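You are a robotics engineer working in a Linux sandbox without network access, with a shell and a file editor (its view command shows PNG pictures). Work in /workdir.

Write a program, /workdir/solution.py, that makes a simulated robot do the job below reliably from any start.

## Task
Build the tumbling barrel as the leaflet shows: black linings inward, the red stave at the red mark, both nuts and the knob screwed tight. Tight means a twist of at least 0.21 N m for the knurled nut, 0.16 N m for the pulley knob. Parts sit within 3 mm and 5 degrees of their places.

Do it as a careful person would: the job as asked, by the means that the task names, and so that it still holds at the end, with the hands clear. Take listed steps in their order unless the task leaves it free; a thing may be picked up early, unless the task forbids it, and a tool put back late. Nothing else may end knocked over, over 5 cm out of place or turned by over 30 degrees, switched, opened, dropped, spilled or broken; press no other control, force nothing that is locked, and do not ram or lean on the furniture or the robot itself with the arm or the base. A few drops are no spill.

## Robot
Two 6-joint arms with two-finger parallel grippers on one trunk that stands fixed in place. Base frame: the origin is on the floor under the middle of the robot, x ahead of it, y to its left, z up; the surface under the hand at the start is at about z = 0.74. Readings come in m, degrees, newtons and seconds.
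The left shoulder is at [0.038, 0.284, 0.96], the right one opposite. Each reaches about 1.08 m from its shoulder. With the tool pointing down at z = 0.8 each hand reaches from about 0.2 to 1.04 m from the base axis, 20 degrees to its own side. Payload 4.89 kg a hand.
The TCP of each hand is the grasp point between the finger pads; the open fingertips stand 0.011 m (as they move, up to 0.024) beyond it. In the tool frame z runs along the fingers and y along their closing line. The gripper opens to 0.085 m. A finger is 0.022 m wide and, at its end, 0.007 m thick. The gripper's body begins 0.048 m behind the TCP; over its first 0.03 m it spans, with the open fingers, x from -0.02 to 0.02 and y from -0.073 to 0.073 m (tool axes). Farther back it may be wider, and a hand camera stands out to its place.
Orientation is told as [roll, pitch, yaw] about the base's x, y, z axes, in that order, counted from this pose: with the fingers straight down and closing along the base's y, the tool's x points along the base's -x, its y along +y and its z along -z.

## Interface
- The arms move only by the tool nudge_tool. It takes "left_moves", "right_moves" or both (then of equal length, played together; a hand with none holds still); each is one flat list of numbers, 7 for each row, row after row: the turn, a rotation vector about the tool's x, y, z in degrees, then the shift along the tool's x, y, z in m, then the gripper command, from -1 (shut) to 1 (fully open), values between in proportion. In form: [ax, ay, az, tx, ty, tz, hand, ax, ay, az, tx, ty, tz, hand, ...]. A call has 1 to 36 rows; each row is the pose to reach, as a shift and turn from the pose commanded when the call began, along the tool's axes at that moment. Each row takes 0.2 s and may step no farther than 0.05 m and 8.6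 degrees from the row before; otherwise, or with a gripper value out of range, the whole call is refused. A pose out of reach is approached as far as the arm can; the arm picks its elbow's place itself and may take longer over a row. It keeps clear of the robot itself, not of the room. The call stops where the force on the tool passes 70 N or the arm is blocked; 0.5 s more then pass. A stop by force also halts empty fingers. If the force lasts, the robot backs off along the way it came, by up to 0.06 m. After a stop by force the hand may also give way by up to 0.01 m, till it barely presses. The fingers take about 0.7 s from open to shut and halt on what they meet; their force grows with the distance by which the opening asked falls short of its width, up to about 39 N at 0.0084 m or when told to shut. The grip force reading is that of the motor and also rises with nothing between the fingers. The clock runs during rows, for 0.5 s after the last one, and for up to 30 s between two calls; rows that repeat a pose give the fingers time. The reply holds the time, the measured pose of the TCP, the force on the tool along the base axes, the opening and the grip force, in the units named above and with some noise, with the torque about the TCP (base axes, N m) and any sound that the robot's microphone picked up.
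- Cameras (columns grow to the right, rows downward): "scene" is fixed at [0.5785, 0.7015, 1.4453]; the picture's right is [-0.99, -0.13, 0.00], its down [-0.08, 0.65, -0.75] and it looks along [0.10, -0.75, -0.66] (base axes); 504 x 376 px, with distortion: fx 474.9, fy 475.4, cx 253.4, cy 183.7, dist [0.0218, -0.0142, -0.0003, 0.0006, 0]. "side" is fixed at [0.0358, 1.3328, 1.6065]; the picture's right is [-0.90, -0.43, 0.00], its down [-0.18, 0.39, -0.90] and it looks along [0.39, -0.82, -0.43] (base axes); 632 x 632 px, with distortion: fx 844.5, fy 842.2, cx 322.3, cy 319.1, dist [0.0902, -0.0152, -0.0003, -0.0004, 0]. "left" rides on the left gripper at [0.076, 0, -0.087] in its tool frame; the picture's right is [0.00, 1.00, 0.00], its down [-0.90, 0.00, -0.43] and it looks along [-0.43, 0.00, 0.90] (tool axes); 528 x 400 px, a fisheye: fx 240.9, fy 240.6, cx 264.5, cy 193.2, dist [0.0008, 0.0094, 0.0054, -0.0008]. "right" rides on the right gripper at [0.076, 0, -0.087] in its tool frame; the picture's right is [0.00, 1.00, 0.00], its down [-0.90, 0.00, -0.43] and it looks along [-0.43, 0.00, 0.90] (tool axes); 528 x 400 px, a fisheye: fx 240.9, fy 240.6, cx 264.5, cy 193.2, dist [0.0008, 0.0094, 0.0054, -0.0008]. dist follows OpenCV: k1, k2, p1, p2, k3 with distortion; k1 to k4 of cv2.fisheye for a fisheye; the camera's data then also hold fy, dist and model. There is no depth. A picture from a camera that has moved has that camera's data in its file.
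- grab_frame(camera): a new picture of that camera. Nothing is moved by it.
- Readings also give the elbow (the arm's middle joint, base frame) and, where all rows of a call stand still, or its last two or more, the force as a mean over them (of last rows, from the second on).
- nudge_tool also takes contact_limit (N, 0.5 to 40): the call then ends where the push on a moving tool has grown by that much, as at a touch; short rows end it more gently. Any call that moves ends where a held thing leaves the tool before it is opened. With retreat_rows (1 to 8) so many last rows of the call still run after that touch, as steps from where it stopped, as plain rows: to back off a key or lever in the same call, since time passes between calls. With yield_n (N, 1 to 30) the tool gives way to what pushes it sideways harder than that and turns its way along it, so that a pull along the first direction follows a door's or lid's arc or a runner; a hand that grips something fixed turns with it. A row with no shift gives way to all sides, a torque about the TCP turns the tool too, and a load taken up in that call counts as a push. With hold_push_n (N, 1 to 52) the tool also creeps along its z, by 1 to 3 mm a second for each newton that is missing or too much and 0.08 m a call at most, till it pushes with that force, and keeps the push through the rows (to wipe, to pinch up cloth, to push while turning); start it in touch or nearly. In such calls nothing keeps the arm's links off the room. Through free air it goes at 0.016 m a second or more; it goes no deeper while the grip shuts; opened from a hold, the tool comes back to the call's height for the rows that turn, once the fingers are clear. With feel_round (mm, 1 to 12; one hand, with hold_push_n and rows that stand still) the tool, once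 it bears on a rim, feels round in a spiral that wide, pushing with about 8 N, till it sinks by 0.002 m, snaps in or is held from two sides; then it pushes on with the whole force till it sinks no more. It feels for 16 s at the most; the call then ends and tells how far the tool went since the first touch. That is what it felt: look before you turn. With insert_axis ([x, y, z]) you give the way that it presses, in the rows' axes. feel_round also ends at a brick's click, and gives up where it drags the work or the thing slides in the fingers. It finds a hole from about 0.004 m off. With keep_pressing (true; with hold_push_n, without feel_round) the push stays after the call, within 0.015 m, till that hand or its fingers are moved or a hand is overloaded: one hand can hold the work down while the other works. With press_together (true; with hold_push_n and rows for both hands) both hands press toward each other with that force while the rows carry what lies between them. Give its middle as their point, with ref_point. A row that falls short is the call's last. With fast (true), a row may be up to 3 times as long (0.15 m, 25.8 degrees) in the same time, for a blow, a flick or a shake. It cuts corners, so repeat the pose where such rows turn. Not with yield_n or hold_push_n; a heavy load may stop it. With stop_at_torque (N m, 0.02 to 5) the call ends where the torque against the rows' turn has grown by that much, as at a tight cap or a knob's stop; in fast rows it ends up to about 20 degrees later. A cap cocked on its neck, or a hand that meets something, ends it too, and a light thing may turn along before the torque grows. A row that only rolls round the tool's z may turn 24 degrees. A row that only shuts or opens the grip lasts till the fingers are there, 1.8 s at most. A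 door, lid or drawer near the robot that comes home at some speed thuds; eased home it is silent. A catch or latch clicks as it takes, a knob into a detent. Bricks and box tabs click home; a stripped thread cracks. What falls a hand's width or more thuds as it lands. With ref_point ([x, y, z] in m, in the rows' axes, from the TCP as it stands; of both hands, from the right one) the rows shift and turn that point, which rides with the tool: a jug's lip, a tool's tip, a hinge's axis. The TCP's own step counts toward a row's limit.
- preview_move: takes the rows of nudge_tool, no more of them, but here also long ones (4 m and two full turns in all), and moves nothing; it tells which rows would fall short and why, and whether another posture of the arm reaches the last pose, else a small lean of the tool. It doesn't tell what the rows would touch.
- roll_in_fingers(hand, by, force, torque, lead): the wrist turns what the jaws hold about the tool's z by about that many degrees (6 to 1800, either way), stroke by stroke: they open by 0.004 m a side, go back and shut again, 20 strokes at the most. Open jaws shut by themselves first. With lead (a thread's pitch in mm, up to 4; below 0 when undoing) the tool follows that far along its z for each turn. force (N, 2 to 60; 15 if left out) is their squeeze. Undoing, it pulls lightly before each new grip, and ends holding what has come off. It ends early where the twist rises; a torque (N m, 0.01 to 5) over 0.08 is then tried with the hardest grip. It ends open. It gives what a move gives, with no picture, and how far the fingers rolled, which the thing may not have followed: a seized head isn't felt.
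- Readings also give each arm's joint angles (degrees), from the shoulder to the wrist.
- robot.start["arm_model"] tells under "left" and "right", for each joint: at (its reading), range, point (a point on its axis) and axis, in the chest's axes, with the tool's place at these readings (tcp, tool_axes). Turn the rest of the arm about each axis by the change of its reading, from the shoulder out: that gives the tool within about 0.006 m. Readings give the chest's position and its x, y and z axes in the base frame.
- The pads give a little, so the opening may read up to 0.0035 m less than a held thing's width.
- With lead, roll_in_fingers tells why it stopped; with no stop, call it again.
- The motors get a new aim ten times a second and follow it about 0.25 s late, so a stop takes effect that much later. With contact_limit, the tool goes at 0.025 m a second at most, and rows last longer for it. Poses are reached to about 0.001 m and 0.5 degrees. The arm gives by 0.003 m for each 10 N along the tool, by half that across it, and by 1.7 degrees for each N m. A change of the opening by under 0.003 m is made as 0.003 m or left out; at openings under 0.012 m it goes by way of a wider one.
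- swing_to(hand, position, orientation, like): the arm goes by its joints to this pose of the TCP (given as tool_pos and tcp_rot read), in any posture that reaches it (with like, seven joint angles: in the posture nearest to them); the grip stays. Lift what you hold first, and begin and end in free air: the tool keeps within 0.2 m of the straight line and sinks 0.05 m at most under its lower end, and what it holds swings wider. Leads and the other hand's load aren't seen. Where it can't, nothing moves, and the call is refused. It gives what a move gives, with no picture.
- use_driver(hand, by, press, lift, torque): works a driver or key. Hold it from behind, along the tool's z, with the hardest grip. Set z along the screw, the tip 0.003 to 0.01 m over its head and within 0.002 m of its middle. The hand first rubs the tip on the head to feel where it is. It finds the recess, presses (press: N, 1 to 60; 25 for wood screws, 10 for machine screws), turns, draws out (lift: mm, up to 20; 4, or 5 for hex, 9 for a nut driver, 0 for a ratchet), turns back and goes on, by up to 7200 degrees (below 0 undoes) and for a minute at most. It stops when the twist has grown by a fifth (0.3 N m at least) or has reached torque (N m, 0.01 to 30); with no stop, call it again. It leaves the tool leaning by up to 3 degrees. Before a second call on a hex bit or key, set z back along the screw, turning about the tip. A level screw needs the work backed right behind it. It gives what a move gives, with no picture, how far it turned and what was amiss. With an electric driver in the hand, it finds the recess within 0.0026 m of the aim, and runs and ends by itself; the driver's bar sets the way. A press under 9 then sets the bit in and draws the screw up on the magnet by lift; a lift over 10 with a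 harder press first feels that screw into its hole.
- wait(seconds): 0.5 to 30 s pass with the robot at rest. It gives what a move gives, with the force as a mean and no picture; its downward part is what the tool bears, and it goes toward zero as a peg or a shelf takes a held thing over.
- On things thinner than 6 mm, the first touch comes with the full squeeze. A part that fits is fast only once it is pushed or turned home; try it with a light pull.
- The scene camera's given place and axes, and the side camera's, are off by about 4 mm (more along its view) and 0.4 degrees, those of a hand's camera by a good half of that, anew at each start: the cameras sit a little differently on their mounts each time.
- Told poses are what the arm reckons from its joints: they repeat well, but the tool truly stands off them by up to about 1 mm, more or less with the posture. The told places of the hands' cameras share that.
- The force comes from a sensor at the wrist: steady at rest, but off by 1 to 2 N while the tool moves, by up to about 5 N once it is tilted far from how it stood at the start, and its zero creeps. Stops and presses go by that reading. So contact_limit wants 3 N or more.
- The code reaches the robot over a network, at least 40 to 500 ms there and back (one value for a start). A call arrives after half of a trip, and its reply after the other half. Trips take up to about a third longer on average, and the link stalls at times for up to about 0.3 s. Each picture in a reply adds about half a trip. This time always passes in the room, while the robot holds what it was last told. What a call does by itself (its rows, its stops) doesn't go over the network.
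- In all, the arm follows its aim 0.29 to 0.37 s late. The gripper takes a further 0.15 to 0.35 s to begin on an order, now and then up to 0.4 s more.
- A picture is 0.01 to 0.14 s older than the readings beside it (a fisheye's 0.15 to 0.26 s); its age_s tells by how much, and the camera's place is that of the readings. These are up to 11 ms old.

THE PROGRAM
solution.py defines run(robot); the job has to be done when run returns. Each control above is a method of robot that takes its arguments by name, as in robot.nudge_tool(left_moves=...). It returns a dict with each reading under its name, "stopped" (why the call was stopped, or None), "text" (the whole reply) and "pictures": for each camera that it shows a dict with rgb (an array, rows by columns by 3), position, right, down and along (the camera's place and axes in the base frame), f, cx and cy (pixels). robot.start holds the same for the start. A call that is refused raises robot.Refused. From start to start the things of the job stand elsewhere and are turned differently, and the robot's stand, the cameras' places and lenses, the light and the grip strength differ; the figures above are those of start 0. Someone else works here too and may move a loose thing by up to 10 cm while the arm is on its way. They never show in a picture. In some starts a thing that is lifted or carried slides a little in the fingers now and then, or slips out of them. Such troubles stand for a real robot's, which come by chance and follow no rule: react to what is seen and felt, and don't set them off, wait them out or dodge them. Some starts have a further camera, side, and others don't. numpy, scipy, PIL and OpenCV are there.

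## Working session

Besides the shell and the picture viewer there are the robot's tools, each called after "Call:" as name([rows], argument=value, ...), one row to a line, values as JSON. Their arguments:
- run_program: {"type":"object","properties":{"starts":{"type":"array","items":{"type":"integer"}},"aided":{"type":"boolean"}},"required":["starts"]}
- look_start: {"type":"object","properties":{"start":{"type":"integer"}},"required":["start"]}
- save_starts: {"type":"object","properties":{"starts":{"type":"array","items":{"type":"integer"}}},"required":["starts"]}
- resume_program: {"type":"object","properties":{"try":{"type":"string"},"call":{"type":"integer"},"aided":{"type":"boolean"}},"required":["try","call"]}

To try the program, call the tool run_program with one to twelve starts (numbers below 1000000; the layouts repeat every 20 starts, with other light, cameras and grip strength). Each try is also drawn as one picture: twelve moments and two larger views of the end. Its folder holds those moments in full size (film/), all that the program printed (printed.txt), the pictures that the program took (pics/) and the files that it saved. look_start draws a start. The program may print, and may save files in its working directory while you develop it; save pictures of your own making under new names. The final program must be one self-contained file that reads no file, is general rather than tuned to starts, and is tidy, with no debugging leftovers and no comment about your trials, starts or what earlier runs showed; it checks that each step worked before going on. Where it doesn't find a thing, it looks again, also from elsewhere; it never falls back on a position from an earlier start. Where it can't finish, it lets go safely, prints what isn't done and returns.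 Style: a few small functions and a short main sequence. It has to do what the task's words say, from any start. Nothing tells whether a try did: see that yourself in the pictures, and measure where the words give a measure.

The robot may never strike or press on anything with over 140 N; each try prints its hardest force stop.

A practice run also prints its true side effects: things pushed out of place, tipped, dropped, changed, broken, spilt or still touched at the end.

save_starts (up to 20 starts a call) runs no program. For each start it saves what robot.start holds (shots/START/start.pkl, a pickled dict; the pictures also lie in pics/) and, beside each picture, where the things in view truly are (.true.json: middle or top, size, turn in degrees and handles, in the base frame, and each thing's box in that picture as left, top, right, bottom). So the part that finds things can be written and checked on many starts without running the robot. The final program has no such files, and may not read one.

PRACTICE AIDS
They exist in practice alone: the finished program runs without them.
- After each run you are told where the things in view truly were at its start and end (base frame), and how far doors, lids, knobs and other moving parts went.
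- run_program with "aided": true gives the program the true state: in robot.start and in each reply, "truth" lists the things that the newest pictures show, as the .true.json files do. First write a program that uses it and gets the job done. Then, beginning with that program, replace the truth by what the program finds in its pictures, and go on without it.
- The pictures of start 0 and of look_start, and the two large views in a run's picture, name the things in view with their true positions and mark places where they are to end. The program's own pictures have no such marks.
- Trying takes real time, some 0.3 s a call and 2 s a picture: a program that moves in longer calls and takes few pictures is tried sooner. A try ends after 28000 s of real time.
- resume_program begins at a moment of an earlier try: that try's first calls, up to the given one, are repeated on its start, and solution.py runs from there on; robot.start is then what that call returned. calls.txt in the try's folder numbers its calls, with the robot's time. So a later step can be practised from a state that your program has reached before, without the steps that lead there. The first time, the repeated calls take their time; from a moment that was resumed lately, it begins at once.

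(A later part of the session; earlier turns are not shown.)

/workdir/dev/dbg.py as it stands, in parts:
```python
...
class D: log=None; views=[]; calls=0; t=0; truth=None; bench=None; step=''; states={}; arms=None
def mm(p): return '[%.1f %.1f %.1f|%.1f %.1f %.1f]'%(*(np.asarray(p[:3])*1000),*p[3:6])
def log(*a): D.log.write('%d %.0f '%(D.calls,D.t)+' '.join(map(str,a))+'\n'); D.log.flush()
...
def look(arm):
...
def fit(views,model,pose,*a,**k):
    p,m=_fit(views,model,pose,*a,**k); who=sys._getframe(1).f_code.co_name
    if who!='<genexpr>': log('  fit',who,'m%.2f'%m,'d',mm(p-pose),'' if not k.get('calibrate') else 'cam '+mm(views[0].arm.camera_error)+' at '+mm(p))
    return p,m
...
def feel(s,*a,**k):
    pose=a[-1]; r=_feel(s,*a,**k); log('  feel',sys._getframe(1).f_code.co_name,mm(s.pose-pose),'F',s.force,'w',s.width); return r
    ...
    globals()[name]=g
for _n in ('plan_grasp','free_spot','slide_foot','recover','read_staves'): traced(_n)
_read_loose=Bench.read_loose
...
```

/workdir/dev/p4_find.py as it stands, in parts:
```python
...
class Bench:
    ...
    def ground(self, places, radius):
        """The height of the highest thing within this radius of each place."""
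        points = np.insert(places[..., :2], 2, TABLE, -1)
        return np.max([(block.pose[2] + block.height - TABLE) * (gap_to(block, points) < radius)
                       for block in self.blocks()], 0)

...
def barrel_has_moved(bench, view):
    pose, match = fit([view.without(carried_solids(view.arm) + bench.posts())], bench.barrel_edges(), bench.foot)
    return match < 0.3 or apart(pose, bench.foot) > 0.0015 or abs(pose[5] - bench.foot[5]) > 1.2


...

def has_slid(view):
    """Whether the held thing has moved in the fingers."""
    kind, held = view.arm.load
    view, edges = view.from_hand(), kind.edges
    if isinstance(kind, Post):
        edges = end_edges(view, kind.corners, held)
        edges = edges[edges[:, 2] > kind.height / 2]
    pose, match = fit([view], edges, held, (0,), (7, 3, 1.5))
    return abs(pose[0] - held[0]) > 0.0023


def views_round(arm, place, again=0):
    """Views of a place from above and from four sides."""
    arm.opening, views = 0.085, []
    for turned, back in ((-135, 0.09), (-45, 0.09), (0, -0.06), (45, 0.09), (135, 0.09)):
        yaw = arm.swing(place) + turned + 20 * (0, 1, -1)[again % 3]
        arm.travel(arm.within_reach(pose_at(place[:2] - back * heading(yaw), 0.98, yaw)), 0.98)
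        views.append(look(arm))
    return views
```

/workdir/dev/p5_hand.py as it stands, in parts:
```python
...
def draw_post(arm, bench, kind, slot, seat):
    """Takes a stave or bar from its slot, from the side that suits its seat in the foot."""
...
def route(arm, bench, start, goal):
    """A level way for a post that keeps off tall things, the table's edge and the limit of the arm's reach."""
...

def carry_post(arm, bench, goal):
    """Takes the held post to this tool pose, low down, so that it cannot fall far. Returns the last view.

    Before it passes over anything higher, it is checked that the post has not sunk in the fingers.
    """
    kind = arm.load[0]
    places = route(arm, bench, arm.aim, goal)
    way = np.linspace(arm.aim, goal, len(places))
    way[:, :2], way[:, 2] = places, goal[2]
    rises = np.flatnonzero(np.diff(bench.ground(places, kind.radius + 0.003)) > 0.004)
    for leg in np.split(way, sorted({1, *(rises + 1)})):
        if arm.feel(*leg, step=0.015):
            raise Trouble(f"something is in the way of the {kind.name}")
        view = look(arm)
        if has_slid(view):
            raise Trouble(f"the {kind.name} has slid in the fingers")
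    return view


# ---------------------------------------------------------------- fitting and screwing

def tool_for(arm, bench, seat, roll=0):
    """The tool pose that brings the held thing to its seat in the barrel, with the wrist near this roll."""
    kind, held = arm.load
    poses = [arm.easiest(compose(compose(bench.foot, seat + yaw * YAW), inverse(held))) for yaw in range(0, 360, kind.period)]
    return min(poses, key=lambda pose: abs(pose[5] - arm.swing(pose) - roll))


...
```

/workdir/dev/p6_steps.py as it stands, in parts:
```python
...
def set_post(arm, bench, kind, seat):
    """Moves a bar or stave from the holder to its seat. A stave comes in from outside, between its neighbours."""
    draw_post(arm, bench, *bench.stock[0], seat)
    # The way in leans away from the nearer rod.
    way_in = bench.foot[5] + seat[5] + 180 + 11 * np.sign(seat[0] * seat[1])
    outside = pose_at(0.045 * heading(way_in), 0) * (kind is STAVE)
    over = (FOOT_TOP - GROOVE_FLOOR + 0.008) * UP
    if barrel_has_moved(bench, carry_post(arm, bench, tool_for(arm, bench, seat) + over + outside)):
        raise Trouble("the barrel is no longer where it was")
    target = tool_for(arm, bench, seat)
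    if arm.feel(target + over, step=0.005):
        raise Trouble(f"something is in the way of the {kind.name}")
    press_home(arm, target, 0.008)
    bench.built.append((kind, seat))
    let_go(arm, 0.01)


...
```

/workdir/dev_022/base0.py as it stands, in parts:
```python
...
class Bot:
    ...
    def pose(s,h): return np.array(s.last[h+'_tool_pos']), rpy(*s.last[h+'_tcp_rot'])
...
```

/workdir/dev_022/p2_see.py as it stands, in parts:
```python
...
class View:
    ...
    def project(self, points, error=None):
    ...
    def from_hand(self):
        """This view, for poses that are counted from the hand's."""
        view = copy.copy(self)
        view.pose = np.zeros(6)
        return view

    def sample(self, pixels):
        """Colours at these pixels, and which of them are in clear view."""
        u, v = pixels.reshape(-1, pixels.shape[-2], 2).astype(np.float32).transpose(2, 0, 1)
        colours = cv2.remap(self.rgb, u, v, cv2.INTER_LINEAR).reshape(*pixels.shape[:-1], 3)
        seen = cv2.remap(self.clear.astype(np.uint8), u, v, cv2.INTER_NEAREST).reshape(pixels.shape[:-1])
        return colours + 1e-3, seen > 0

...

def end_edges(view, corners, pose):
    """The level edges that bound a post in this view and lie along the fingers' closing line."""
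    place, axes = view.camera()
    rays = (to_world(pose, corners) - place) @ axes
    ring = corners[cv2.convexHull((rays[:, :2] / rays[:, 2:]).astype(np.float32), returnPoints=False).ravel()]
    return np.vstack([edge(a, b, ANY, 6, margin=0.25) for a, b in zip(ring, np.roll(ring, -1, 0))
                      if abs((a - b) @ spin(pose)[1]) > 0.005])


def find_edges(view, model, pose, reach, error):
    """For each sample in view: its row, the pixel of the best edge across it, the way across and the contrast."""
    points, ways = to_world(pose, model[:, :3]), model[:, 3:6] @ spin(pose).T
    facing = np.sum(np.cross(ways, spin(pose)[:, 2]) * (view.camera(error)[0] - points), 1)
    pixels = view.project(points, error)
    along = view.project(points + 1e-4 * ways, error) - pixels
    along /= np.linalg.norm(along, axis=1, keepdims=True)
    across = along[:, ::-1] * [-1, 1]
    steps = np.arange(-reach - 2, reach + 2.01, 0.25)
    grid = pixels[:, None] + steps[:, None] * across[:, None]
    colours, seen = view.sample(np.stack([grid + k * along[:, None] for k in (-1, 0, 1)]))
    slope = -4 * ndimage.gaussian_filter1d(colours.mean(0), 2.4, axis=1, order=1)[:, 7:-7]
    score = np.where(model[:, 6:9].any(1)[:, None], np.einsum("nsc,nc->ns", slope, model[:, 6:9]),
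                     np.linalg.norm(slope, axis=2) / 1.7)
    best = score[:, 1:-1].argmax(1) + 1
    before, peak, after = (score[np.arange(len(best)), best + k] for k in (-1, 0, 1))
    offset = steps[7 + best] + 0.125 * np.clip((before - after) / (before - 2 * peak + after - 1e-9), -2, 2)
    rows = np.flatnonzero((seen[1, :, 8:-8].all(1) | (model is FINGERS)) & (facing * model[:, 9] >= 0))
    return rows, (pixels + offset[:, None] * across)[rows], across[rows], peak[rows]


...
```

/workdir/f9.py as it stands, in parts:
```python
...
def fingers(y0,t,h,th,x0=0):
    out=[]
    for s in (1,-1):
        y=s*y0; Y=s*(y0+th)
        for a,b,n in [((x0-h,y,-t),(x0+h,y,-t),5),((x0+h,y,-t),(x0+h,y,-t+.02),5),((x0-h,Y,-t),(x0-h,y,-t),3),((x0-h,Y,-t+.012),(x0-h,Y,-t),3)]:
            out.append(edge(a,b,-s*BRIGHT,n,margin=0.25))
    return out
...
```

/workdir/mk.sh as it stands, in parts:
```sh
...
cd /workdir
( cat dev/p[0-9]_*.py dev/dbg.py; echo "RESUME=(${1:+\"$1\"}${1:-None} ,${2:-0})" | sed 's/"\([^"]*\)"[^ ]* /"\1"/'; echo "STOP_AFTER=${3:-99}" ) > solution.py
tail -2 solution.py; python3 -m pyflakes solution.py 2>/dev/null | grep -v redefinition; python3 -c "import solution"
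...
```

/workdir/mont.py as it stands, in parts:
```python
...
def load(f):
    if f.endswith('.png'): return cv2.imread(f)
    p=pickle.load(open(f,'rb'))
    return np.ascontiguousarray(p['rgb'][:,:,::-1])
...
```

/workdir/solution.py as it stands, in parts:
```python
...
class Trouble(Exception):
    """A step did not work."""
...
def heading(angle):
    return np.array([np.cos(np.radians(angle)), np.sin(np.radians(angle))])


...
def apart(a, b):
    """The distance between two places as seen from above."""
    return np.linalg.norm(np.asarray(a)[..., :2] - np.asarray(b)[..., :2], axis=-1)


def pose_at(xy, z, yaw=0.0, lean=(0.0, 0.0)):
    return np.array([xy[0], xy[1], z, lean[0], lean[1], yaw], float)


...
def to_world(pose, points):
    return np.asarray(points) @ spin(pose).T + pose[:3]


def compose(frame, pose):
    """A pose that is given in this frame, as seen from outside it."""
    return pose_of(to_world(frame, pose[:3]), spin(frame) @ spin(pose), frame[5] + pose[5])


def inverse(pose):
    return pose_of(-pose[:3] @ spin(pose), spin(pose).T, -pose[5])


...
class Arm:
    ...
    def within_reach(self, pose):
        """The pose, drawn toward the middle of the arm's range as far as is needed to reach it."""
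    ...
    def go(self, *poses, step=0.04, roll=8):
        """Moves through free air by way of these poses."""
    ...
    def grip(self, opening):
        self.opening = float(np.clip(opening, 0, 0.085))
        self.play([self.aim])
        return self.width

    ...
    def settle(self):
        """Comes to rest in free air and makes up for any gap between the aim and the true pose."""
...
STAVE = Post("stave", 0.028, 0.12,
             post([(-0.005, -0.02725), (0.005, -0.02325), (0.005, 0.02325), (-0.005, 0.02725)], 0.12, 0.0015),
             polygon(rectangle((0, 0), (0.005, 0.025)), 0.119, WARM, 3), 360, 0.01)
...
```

```bash
cd /workdir && python3 - <<'E'
def sub(f,a,b,n=1):
    s=open(f).read(); assert a in s,(f,a); open(f,'w').write(s.replace(a,b,n))
f='dev/p4_find.py'
s=open(f).read()
a=s.index('def has_slid'); b=s.index('def views_round')
s=s[:a]+'''def has_slid(view):
    """Whether the held part has moved in the fingers."""
    part, held = view.arm.load
    return abs(fit([view.from_hand()], part.edges, held, (0,), (7, 3, 1.5))[0][0] - held[0]) > 0.0023


def slide_of_post(view):
    """How far the held post has slid across and along the fingers, going by the edges of its two ends."""
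    kind, held = view.arm.load
    view, rings = view.from_hand(), to_world(held, kind.corners).reshape(4, 4, 3)
    shifts = np.mgrid[-32:33, 0:1, -120:13].reshape(3, -1).T * 0.00025
    unmoved = np.linalg.norm(shifts, axis=1) < 0.0015
    score = 0.25 * unmoved
    for ring, side, weight in ((0, 1, 1), (2, 1, 0.4), (3, 1, 0.6), (3, -1, 1)):
        ends = sorted(rings[ring], key=lambda corner: side * corner[0])[:2]
        pixels = view.project(np.linspace(*ends, 9)[2:-2] + shifts[:, None])
        step = np.linalg.norm(np.log(view.sample(pixels + (0, 1))[0] / view.sample(pixels - (0, 1))[0]).mean(1), axis=1)
        score += weight * step / (step + 0.2)
    slide = shifts[score.argmax()]
    return slide * (np.linalg.norm(slide) > 0.0025)


'''+s[b:]
s=s.replace("apart(pose, bench.foot) > 0.0015 or abs(pose[5] - bench.foot[5]) > 1.2","apart(pose, bench.foot) > 0.0018 or abs(pose[5] - bench.foot[5]) > 2.5")
open(f,'w').write(s)
f='dev/p2_see.py'
s=open(f).read()
a=s.index('def end_edges'); b=s.index('def find_edges')
open(f,'w').write(s[:a]+s[b:])
f='dev/p5_hand.py'
s=open(f).read()
a=s.index('def carry_post'); b=s.index('# ---------------------------------------------------------------- fitting and screwing')
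s=s[:a]+'''def tool_at(arm, pose):
    """The tool pose that has the held thing at this pose."""
    return compose(pose, inverse(arm.load[1]))


def carry_post(arm, bench, goal):
    """Takes the held post to this pose, low down, so that it cannot fall far. Returns the last view.

    Before the post passes over anything higher, it is checked how it sits in the fingers.
    """
    kind, start = arm.load[0], compose(arm.aim, arm.load[1])
    places = route(arm, bench, start, goal)
    way = np.linspace(pose_at(start, goal[2], start[5]), goal, len(places))
    way[:, :2] = places
    stops = sorted({0, *np.flatnonzero(np.diff(bench.ground(places, kind.radius + 0.003)) > 0.004), len(way) - 1})
    for first, last in zip([0] + stops, stops):
        if arm.feel(*[tool_at(arm, pose) for pose in way[first:last + 1]], step=0.015):
            raise Trouble(f"something is in the way of the {kind.name}")
        view = look(arm)
        arm.load = kind, arm.load[1] + np.pad(slide_of_post(view), (0, 3))
        if abs(arm.load[1][0]) > 0.007 or arm.load[1][2] + kind.height < -0.004:
            raise Trouble(f"the {kind.name} has slid too far in the fingers")
    return view


'''+s[b:]
open(f,'w').write(s)
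sub('dev/p6_steps.py','''    if barrel_has_moved(bench, carry_post(arm, bench, tool_for(arm, bench, seat) + over + outside)):
        raise Trouble("the barrel is no longer where it was")
    target = tool_for(arm, bench, seat)
    if arm.feel(target + over, step=0.005):
        raise Trouble(f"something is in the way of the {kind.name}")
''','''    goal = compose(tool_for(arm, bench, seat), arm.load[1])
    if barrel_has_moved(bench, carry_post(arm, bench, goal + over + outside)):
        raise Trouble("the barrel is no longer where it was")
    target = tool_at(arm, goal)
    if arm.feel(target + over + outside, target + over, step=0.005):
        raise Trouble(f"something is in the way of the {kind.name}")
    arm.settle()
''')
sub('dev/dbg.py',"for _n in ('plan_grasp',","for _n in ('slide_of_post','plan_grasp',")
E
./mk.sh "" "" 12
cat >> solution.py <<'E'
_cp=carry_post; _sp=set_post
rng=np.random.default_rng()
def set_post(arm,bench,kind,seat):
    if D.index not in (4,6,9,11,12): return _sp(arm,bench,kind,seat)
    draw_post(arm, bench, *bench.stock[0], seat)
    goal = compose(tool_for(arm, bench, seat), arm.load[1]); start=compose(arm.aim,arm.load[1])
    out=pose_at(0.045*heading(bench.foot[5]+seat[5]+180),0.026)*[kind is STAVE]*np.ones(6)
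    P=route(arm,bench,start,goal+out); n=rng.integers(3,len(P)); z=0.74+0.05
    way=np.linspace(pose_at(start,z,start[5]),pose_at(goal,z,goal[5]),len(P)); way[:,:2]=P
    arm.go(*[tool_at(arm,p) for p in way[:n]])
    arm.go(compose(arm.aim,pose_at((0,0),0,0,(rng.choice([-9,9]),rng.uniform(-5,5)))))
    where=arm.pose; arm.load=None; arm.grip(0.04); arm.go(arm.within_reach(pose_at(arm.aim,.98,arm.aim[5])))
    log('DROP',kind.name,mm(where)); bench.stray=(kind,where)
    views_round(arm,where)
    log([(t['name'],t['centre'],t['tilt']) for t in D.truth if apart(t['centre'],where)<0.13 and ('stave' in t['name'] or ' bar' in t['name'])])
def recover(arm,bench): raise KeyboardInterrupt
E
```

```text
RESUME=(None ,0)
STOP_AFTER=12
```

Call:
run_program(starts=[11,13,16,17], aided=true)

```text
start 11: the program ran to its end; ended at 424 s after 243 calls; force stops 0; side effects: barrel stave is still touched; picture: runs/027_start11/film.png
truly, at the start (base frame, m): barrel foot middle [0.616, 0.016, 0.824], turned -88.0 degrees; barrel stave middle [0.533, 0.294, 0.806], turned 82.0 degrees; barrel stave middle [0.583, 0.287, 0.806], turned 82.0 degrees; barrel stave middle [0.632, 0.28, 0.806], turned 82.0 degrees; barrel stave middle [0.682, 0.273, 0.806], turned 82.0 degrees; red hatch stave middle [0.522, 0.214, 0.806], turned 82.0 degrees; barrel stave middle [0.572, 0.207, 0.806], turned 82.0 degrees; barrel stave middle [0.621, 0.2, 0.806], turned 82.0 degrees; barrel stave middle [0.671, 0.193, 0.806], turned 82.0 degrees; lifter bar middle [0.577, 0.353, 0.8], turned -98.0 degrees; lifter bar middle [0.656, 0.342, 0.8], turned -98.0 degrees; barrel top plate middle [0.677, -0.25, 0.776], turned 77.0 degrees; nylon spacer middle [0.47, 0.092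, 0.744], turned 33.0 degrees; nylon spacer middle [0.481, -0.18, 0.744], turned -82.0 degrees; belt pulley middle [0.501, -0.433, 0.748], turned -118.0 degrees; knurled nut middle [0.464, -0.251, 0.746], turned -58.0 degrees
truly, at the end (base frame, m): barrel foot middle [0.616, 0.016, 0.824], turned -88.0 degrees; barrel stave middle [0.533, 0.294, 0.806], turned 82.0 degrees; barrel stave middle [0.583, 0.287, 0.806], turned 82.0 degrees; barrel stave middle [0.656, 0.191, 0.767], turned 16.0 degrees; barrel stave middle [0.675, 0.273, 0.806], turned 82.0 degrees; red hatch stave middle [0.558, -0.009, 0.812], turned 115.0 degrees; barrel stave middle [0.675, -0.005, 0.812], turned -110.0 degrees; barrel stave middle [0.474, 0.178, 0.756], turned -163.0 degrees; barrel stave middle [0.642, -0.04, 0.812], turned -156.0 degrees; lifter bar middle [0.615, 0.046, 0.806], turned -88.0 degrees; lifter bar middle [0.752, 0.32, 0.758], turned -87.0 degrees; barrel top plate middle [0.677, -0.25, 0.776], turned 77.0 degrees; nylon spacer middle [0.47, 0.092, 0.744], turned 33.0 degrees; nylon spacer middle [0.481, -0.18, 0.744], turned -82.0 degrees; belt pulley middle [0.501, -0.433, 0.748], turned -118.0 degrees; knurled nut middle [0.464, -0.251, 0.746], turned -58.0 degrees
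Trouble with a stave: something is in the way to the stave.
dev stop
calls 243 t 423.6 views 50

start 13: the program ran to its end; ended at 141 s after 64 calls; force stops 0; side effects: barrel lifter is still touched; picture: runs/027_start13/film.png
truly, at the start (base frame, m): barrel foot middle [0.607, -0.064, 0.824], turned -77.0 degrees; barrel stave middle [0.499, 0.209, 0.806], turned 113.0 degrees; barrel stave middle [0.545, 0.229, 0.806], turned 113.0 degrees; barrel stave middle [0.591, 0.249, 0.806], turned 113.0 degrees; barrel stave middle [0.637, 0.269, 0.806], turned 113.0 degrees; red hatch stave middle [0.531, 0.136, 0.806], turned 113.0 degrees; barrel stave middle [0.577, 0.156, 0.806], turned 113.0 degrees; barrel stave middle [0.623, 0.175, 0.806], turned 113.0 degrees; barrel stave middle [0.669, 0.195, 0.806], turned 113.0 degrees; lifter bar middle [0.506, 0.283, 0.8], turned -67.0 degrees; lifter bar middle [0.579, 0.315, 0.8], turned -67.0 degrees; barrel top plate middle [0.653, -0.308, 0.776], turned -92.0 degrees; nylon spacer middle [0.435, -0.08, 0.744], turned -30.0 degrees; nylon spacer middle [0.452, -0.283, 0.744], turned -93.0 degrees; belt pulley middle [0.634, -0.502, 0.748], turned 151.0 degrees; knurled nut middle [0.499, -0.279, 0.746], turned 117.0 degrees
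truly, at the end (base frame, m): barrel foot middle [0.607, -0.064, 0.824], turned -77.0 degrees; barrel stave middle [0.499, 0.209, 0.806], turned 113.0 degrees; barrel stave middle [0.545, 0.229, 0.806], turned 113.0 degrees; barrel stave middle [0.591, 0.249, 0.806], turned 113.0 degrees; barrel stave middle [0.637, 0.269, 0.806], turned 113.0 degrees; red hatch stave middle [0.531, 0.136, 0.806], turned 113.0 degrees; barrel stave middle [0.577, 0.156, 0.806], turned 113.0 degrees; barrel stave middle [0.623, 0.175, 0.806], turned 113.0 degrees; barrel stave middle [0.669, 0.195, 0.806], turned 113.0 degrees; lifter bar middle [0.6, -0.035, 0.831], turned -77.0 degrees; lifter bar middle [0.579, 0.315, 0.8], turned -67.0 degrees; barrel top plate middle [0.653, -0.308, 0.776], turned -92.0 degrees; nylon spacer middle [0.435, -0.08, 0.744], turned -30.0 degrees; nylon spacer middle [0.452, -0.283, 0.744], turned -93.0 degrees; belt pulley middle [0.634, -0.502, 0.748], turned 151.0 degrees; knurled nut middle [0.499, -0.279, 0.746], turned 117.0 degrees
Trouble with a lifter bar: the lifter bar has slid too far in the fingers.
dev stop
calls 64 t 140.2 views 18

start 16: the program ran to its end; ended at 119 s after 65 calls; force stops 0; side effects: barrel lifter is still touched; picture: runs/027_start16/film.png
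truly, at the start (base frame, m): barrel foot middle [0.721, -0.016, 0.824], turned -89.0 degrees; barrel stave middle [0.647, 0.306, 0.806], turned 66.0 degrees; barrel stave middle [0.693, 0.286, 0.806], turned 66.0 degrees; barrel stave middle [0.739, 0.266, 0.806], turned 66.0 degrees; barrel stave middle [0.785, 0.245, 0.806], turned 66.0 degrees; red hatch stave middle [0.615, 0.233, 0.806], turned 66.0 degrees; barrel stave middle [0.661, 0.213, 0.806], turned 66.0 degrees; barrel stave middle [0.707, 0.192, 0.806], turned 66.0 degrees; barrel stave middle [0.752, 0.172, 0.806], turned 66.0 degrees; lifter bar middle [0.706, 0.351, 0.8], turned -114.0 degrees; lifter bar middle [0.779, 0.319, 0.8], turned -114.0 degrees; barrel top plate middle [0.826, -0.296, 0.776], turned -89.0 degrees; nylon spacer middle [0.574, -0.134, 0.744], turned -27.0 degrees; nylon spacer middle [0.897, -0.099, 0.744], turned -160.0 degrees; belt pulley middle [0.575, -0.368, 0.748], turned 74.0 degrees; knurled nut middle [0.664, -0.152, 0.746], turned -179.0 degrees
truly, at the end (base frame, m): barrel foot middle [0.721, -0.016, 0.824], turned -89.0 degrees; barrel stave middle [0.647, 0.306, 0.806], turned 66.0 degrees; barrel stave middle [0.693, 0.286, 0.806], turned 66.0 degrees; barrel stave middle [0.739, 0.266, 0.806], turned 66.0 degrees; barrel stave middle [0.785, 0.245, 0.806], turned 66.0 degrees; red hatch stave middle [0.615, 0.233, 0.806], turned 66.0 degrees; barrel stave middle [0.661, 0.213, 0.806], turned 66.0 degrees; barrel stave middle [0.707, 0.192, 0.806], turned 66.0 degrees; barrel stave middle [0.752, 0.172, 0.806], turned 66.0 degrees; lifter bar middle [0.72, 0.014, 0.832], turned -88.0 degrees; lifter bar middle [0.779, 0.319, 0.8], turned -114.0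 degrees; barrel top plate middle [0.826, -0.296, 0.776], turned -89.0 degrees; nylon spacer middle [0.574, -0.134, 0.744], turned -27.0 degrees; nylon spacer middle [0.897, -0.099, 0.744], turned -160.0 degrees; belt pulley middle [0.575, -0.368, 0.748], turned 74.0 degrees; knurled nut middle [0.664, -0.152, 0.746], turned -179.0 degrees
Trouble with a lifter bar: the lifter bar has slid too far in the fingers.
dev stop
calls 65 t 118.9 views 18

start 17: the program ran to its end; ended at 562 s after 343 calls; force stops 0; side effects: none; picture: runs/027_start17/film.png
truly, at the start (base frame, m): barrel foot middle [0.729, 0.007, 0.824], turned -90.0 degrees; barrel stave middle [0.653, 0.31, 0.806], turned 84.0 degrees; barrel stave middle [0.703, 0.305, 0.806], turned 84.0 degrees; barrel stave middle [0.752, 0.299, 0.806], turned 84.0 degrees; barrel stave middle [0.802, 0.294, 0.806], turned 84.0 degrees; red hatch stave middle [0.645, 0.23, 0.806], turned 84.0 degrees; barrel stave middle [0.694, 0.225, 0.806], turned 84.0 degrees; barrel stave middle [0.744, 0.22, 0.806], turned 84.0 degrees; barrel stave middle [0.794, 0.215, 0.806], turned 84.0 degrees; lifter bar middle [0.694, 0.371, 0.8], turned -96.0 degrees; lifter bar middle [0.774, 0.363, 0.8], turned -96.0 degrees; barrel top plate middle [0.716, -0.249, 0.776], turned -71.0 degrees; nylon spacer middle [0.588, 0.003, 0.744], turned 95.0 degrees; nylon spacer middle [0.659, -0.454, 0.744], turned -157.0 degrees; belt pulley middle [0.589, -0.485, 0.748], turned -164.0 degrees; knurled nut middle [0.548, -0.197, 0.746], turned 51.0 degrees
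truly, at the end (base frame, m): barrel foot middle [0.729, 0.007, 0.824], turned -90.0 degrees; barrel stave middle [0.581, 0.085, 0.755], turned 118.0 degrees; barrel stave middle [0.67, 0.233, 0.774], turned 73.0 degrees; barrel stave middle [0.827, 0.141, 0.745], turned -47.0 degrees; barrel stave middle [0.754, 0.066, 0.812], turned -23.0 degrees; red hatch stave middle [0.671, -0.016, 0.812], turned 113.0 degrees; barrel stave middle [0.787, -0.017, 0.812], turned -113.0 degrees; barrel stave middle [0.634, 0.15, 0.758], turned -175.0 degrees; barrel stave middle [0.754, -0.051, 0.812], turned -158.0 degrees; lifter bar middle [0.73, 0.037, 0.806], turned -90.0 degrees; lifter bar middle [0.533, 0.143, 0.746], turned 12.0 degrees; barrel top plate middle [0.716, -0.249, 0.776], turned -71.0 degrees; nylon spacer middle [0.588, 0.003, 0.744], turned 95.0 degrees; nylon spacer middle [0.659, -0.454, 0.744], turned -157.0 degrees; belt pulley middle [0.589, -0.485, 0.748], turned -164.0 degrees; knurled nut middle [0.548, -0.197, 0.746], turned 51.0 degrees
dev stop
calls 343 t 562.1 views 64
```

```bash
cd /workdir; ls; wc -l dev/*.py; cat mk.sh; cat dev/p1_core.py
```

```text
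cal0.pkl
dev
dev_019
dev_022
dev_old
f1.py
f10.py
f11.py
f12.py
f13.py
f14.py
f15.py
f16.py
f17.py
f18.py
f19.py
f2.py
f20.py
f21.py
f22.py
f23.py
f3.py
f30.py
f4.py
f5.py
f6.py
f7.py
f8.py
f9.py
fitdev.py
geo.py
lay.py
lg.sh
mk.sh
mont.py
moves.py
off.py
pics
runs
shots
solution.py
start0
truth.py
turns.sh
v
   38 dev/base0.py
  103 dev/dbg.py
   41 dev/e1.py
   38 dev/e10.py
   37 dev/e11.py
   43 dev/e2.py
   21 dev/e3.py
   19 dev/e4.py
   35 dev/e5.py
   35 dev/e6.py
   19 dev/e7.py
   29 dev/e8.py
   27 dev/e9.py
  204 dev/p1_core.py
  209 dev/p2_see.py
   77 dev/p3_models.py
  288 dev/p4_find.py
  255 dev/p5_hand.py
  198 dev/p6_steps.py
 1716 total
#!/bin/bash
# mk.sh [resume_dir step] [stop_after]
cd /workdir
( cat dev/p[0-9]_*.py dev/dbg.py; echo "RESUME=(${1:+\"$1\"}${1:-None} ,${2:-0})" | sed 's/"\([^"]*\)"[^ ]* /"\1"/'; echo "STOP_AFTER=${3:-99}" ) > solution.py
tail -2 solution.py; python3 -m pyflakes solution.py 2>/dev/null | grep -v redefinition; python3 -c "import solution"
if [ -n "$1" ]; then python3 -c "
import pickle;print('call',pickle.load(open('runs/$1/dev.pkl','rb'))['states'][$2]['calls'])"; fi
"""Builds the tumbling barrel: lifter bars, staves, top plate, spacers, nuts, pulley and knob.

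Lengths are in metres and angles in degrees. A pose is [x, y, z, lean_x, lean_y, yaw]: the
thing stands upright (a tool points down), is turned by yaw and is then leant about x and y.
"""
import copy
from collections import namedtuple

import cv2
import numpy as np
from scipy import ndimage
from scipy.optimize import least_squares
from scipy.spatial.transform import Rotation

TABLE = 0.74
TOOL_DOWN = np.diag([-1.0, 1.0, -1.0])
CAMERA_PLACE = np.array([0.076, 0.0, -0.087])
CAMERA_AXES = np.array([[0, -0.9032, -0.4293], [1, 0, 0], [0, -0.4293, 0.9032]])
UP, YAW = np.eye(6)[[2, 5]]


class Trouble(Exception):
    """A step did not work."""


# ---------------------------------------------------------------- geometry

def turn(vector):
    return Rotation.from_rotvec(vector, degrees=True).as_matrix()


def wrap(angle, period=360):
    return (angle + period / 2) % period - period / 2


def heading(angle):
    return np.array([np.cos(np.radians(angle)), np.sin(np.radians(angle))])


def bearing(vector):
    return np.degrees(np.arctan2(vector[1], vector[0]))


def apart(a, b):
    """The distance between two places as seen from above."""
    return np.linalg.norm(np.asarray(a)[..., :2] - np.asarray(b)[..., :2], axis=-1)


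def pose_at(xy, z, yaw=0.0, lean=(0.0, 0.0)):
    return np.array([xy[0], xy[1], z, lean[0], lean[1], yaw], float)


def spin(pose):
    """The rotation of a thing that stands at this pose."""
    return turn([pose[3], pose[4], 0]) @ turn([0, 0, pose[5]])


def tool_axes(pose):
    return spin(pose) @ TOOL_DOWN


def pose_of(position, rotation, near_yaw=0.0):
    """The pose with this place and spin."""
    lean = np.cross([0, 0, 1], rotation[:, 2])
    lean *= np.degrees(np.arctan2(np.linalg.norm(lean), rotation[2, 2])) / (np.linalg.norm(lean) + 1e-12)
    yaw = bearing((turn(lean).T @ rotation)[:, 0])
    return np.array([*position, lean[0], lean[1], near_yaw + wrap(yaw - near_yaw)])


def to_world(pose, points):
    return np.asarray(points) @ spin(pose).T + pose[:3]


def compose(frame, pose):
    """A pose that is given in this frame, as seen from outside it."""
    return pose_of(to_world(frame, pose[:3]), spin(frame) @ spin(pose), frame[5] + pose[5])


def inverse(pose):
    return pose_of(-pose[:3] @ spin(pose), spin(pose).T, -pose[5])


def backed(pose, distance):
    """A tool pose drawn back along the fingers."""
    return compose(pose, distance * UP)


# ---------------------------------------------------------------- arms

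class Arm:
    """One arm with its gripper and camera."""

    def __init__(self, robot, side):
        self.robot, self.side = robot, side
        self.base = np.add(robot.start["arm_model"][side]["point"][0], robot.start["chest position"])
        self.inward = 1 if side == "right" else -1
        self.opening, self.load, self.wall = 0.085, None, -np.inf
        self.camera_error, self.tint = np.zeros(6), None
        self.note(robot.start)

    def note(self, reply, aim=None):
        """Takes in the readings. The aim is the pose last commanded; where unknown, the measured one."""
        rotation = Rotation.from_euler("xyz", reply[self.side + "_tcp_rot"], degrees=True).as_matrix()
        joints = reply[self.side + "_joint angles"]
        self.pose = pose_of(reply[self.side + "_tool_pos"], rotation, self.inward * (joints[0] - joints[6]))
        self.force = np.array(reply[self.side + "_ft_force"])
        self.twist = reply[self.side + "_torque"][2]
        self.width = reply[self.side + "_grip_width"]
        self.aim = self.pose if aim is None or reply["stopped"] else aim
        if self.load is not None and "left the tool" in (reply["stopped"] or ""):
            raise Trouble(f"the {self.load[0].name} has slipped out of the fingers")
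        return reply["stopped"]

    def swing(self, place):
        """The bearing of the arm's plane with the wrist at this place; also the middle of the hand's roll."""
        return bearing(place[:3] - self.base) - self.inward * np.degrees(np.arcsin(min(1, 0.134 / apart(place, self.base))))

    def easiest(self, pose, period=360):
        """Of the poses that differ by whole periods of yaw, the one that twists the wrist least."""
        return pose + YAW * (self.swing(pose) + wrap(pose[5] - self.swing(pose), period) - pose[5])

    def wrist(self, pose):
        """The three wrist joints at a pose; None if it is out of reach or they would touch the wall."""
        along = tool_axes(pose)[:, 2]
        hand = pose[:3] - 0.242 * along
        swing = self.swing(hand)
        left = np.append(heading(swing + 90), 0)
        link = np.cross(along, left)
        middle = hand - 0.1 * link / np.linalg.norm(link)
        joints = np.array([middle - 0.127 * self.inward * left, middle, hand])
        reach = np.linalg.norm(np.cross(joints[0] - self.base, left))
        if 0.2 < reach < 0.811 and abs(pose[5] - swing) < 168 and joints[:, 1].min() > self.wall + 0.07:
            return joints
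        return None

    def within_reach(self, pose):
        """The pose, drawn toward the middle of the arm's range as far as is needed to reach it."""
        middle = self.base[:2] + (0.3, 0.15 * self.inward)
        for _ in range(80):
            if self.wrist(pose) is not None:
                break
            pose = pose + pose_at(0.004 * heading(bearing(middle - pose[:2])), 0)
        return pose

    def play(self, poses, **options):
        """One call with a row for each pose. Returns why it was stopped, if it was."""
        if any(self.wrist(pose) is None for pose in poses[-1:] if pose is not self.aim):
            raise Trouble(f"the {self.side} arm cannot reach {np.round(poses[-1], 3)}")
        axes, grip = tool_axes(self.aim), 2 * self.opening / 0.085 - 1
        rows = [[*Rotation.from_matrix(axes.T @ tool_axes(p)).as_rotvec(degrees=True),
                 *(axes.T @ (p[:3] - self.aim[:3])), grip] for p in poses]
        reply = self.robot.nudge_tool(**{self.side + "_moves": np.ravel(rows).tolist()}, **options)
        return self.note(reply, None if "hold_push_n" in options else poses[-1])

    def rows_to(self, *poses, step=0.04, roll=8):
        rows, last = [], self.aim
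        for pose in poses:
            change = pose - last
            count = int(np.ceil(max(np.linalg.norm(change[:3]) / step, np.linalg.norm(change[3:]) / roll, 1e-6)))
            rows += [last + change * (i + 1) / count for i in range(count)]
            last = pose
        return rows

    def go(self, *poses, step=0.04, roll=8):
        """Moves through free air by way of these poses."""
        if any(self.wrist(pose) is None for pose in poses):
            raise Trouble(f"the {self.side} arm cannot reach {np.round(poses[-1], 3)}")
        rows = self.rows_to(*poses, step=step, roll=roll)
        for part in np.array_split(rows, int(np.ceil(len(rows) / 34))):
            stopped = self.play(part)
            if stopped:
                raise Trouble(stopped)

    def travel(self, pose, height=1.0):
        """Rises to a safe height, crosses over and comes down to the pose."""
        self.go(*[self.within_reach(end + max(0, height - end[2]) * UP) for end in (self.aim, pose)], pose)

    def feel(self, *poses, step=0.002, limit=6):
        """Moves gently by way of these poses. Returns why it was stopped, if it touched something."""
        rows = self.rows_to(*poses, step=step)
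        for part in np.array_split(rows, int(np.ceil(len(rows) / 34))):
            stopped = self.play(part, contact_limit=limit)
            if stopped:
                return stopped
        return None

    def grip(self, opening):
        self.opening = float(np.clip(opening, 0, 0.085))
        self.play([self.aim])
        return self.width

    def rest(self):
        self.note(self.robot.wait(seconds=0.5), self.aim)

    def settle(self):
        """Comes to rest in free air and makes up for any gap between the aim and the true pose."""
        wanted = self.aim
        self.rest()
        miss = self.pose - wanted
        miss *= np.abs(miss) > [0.0007] * 3 + [0.35] * 3
        if miss.any() and self.wrist(wanted) is not None:
            self.aim = wanted + miss
            self.go(wanted)
            self.rest()
```

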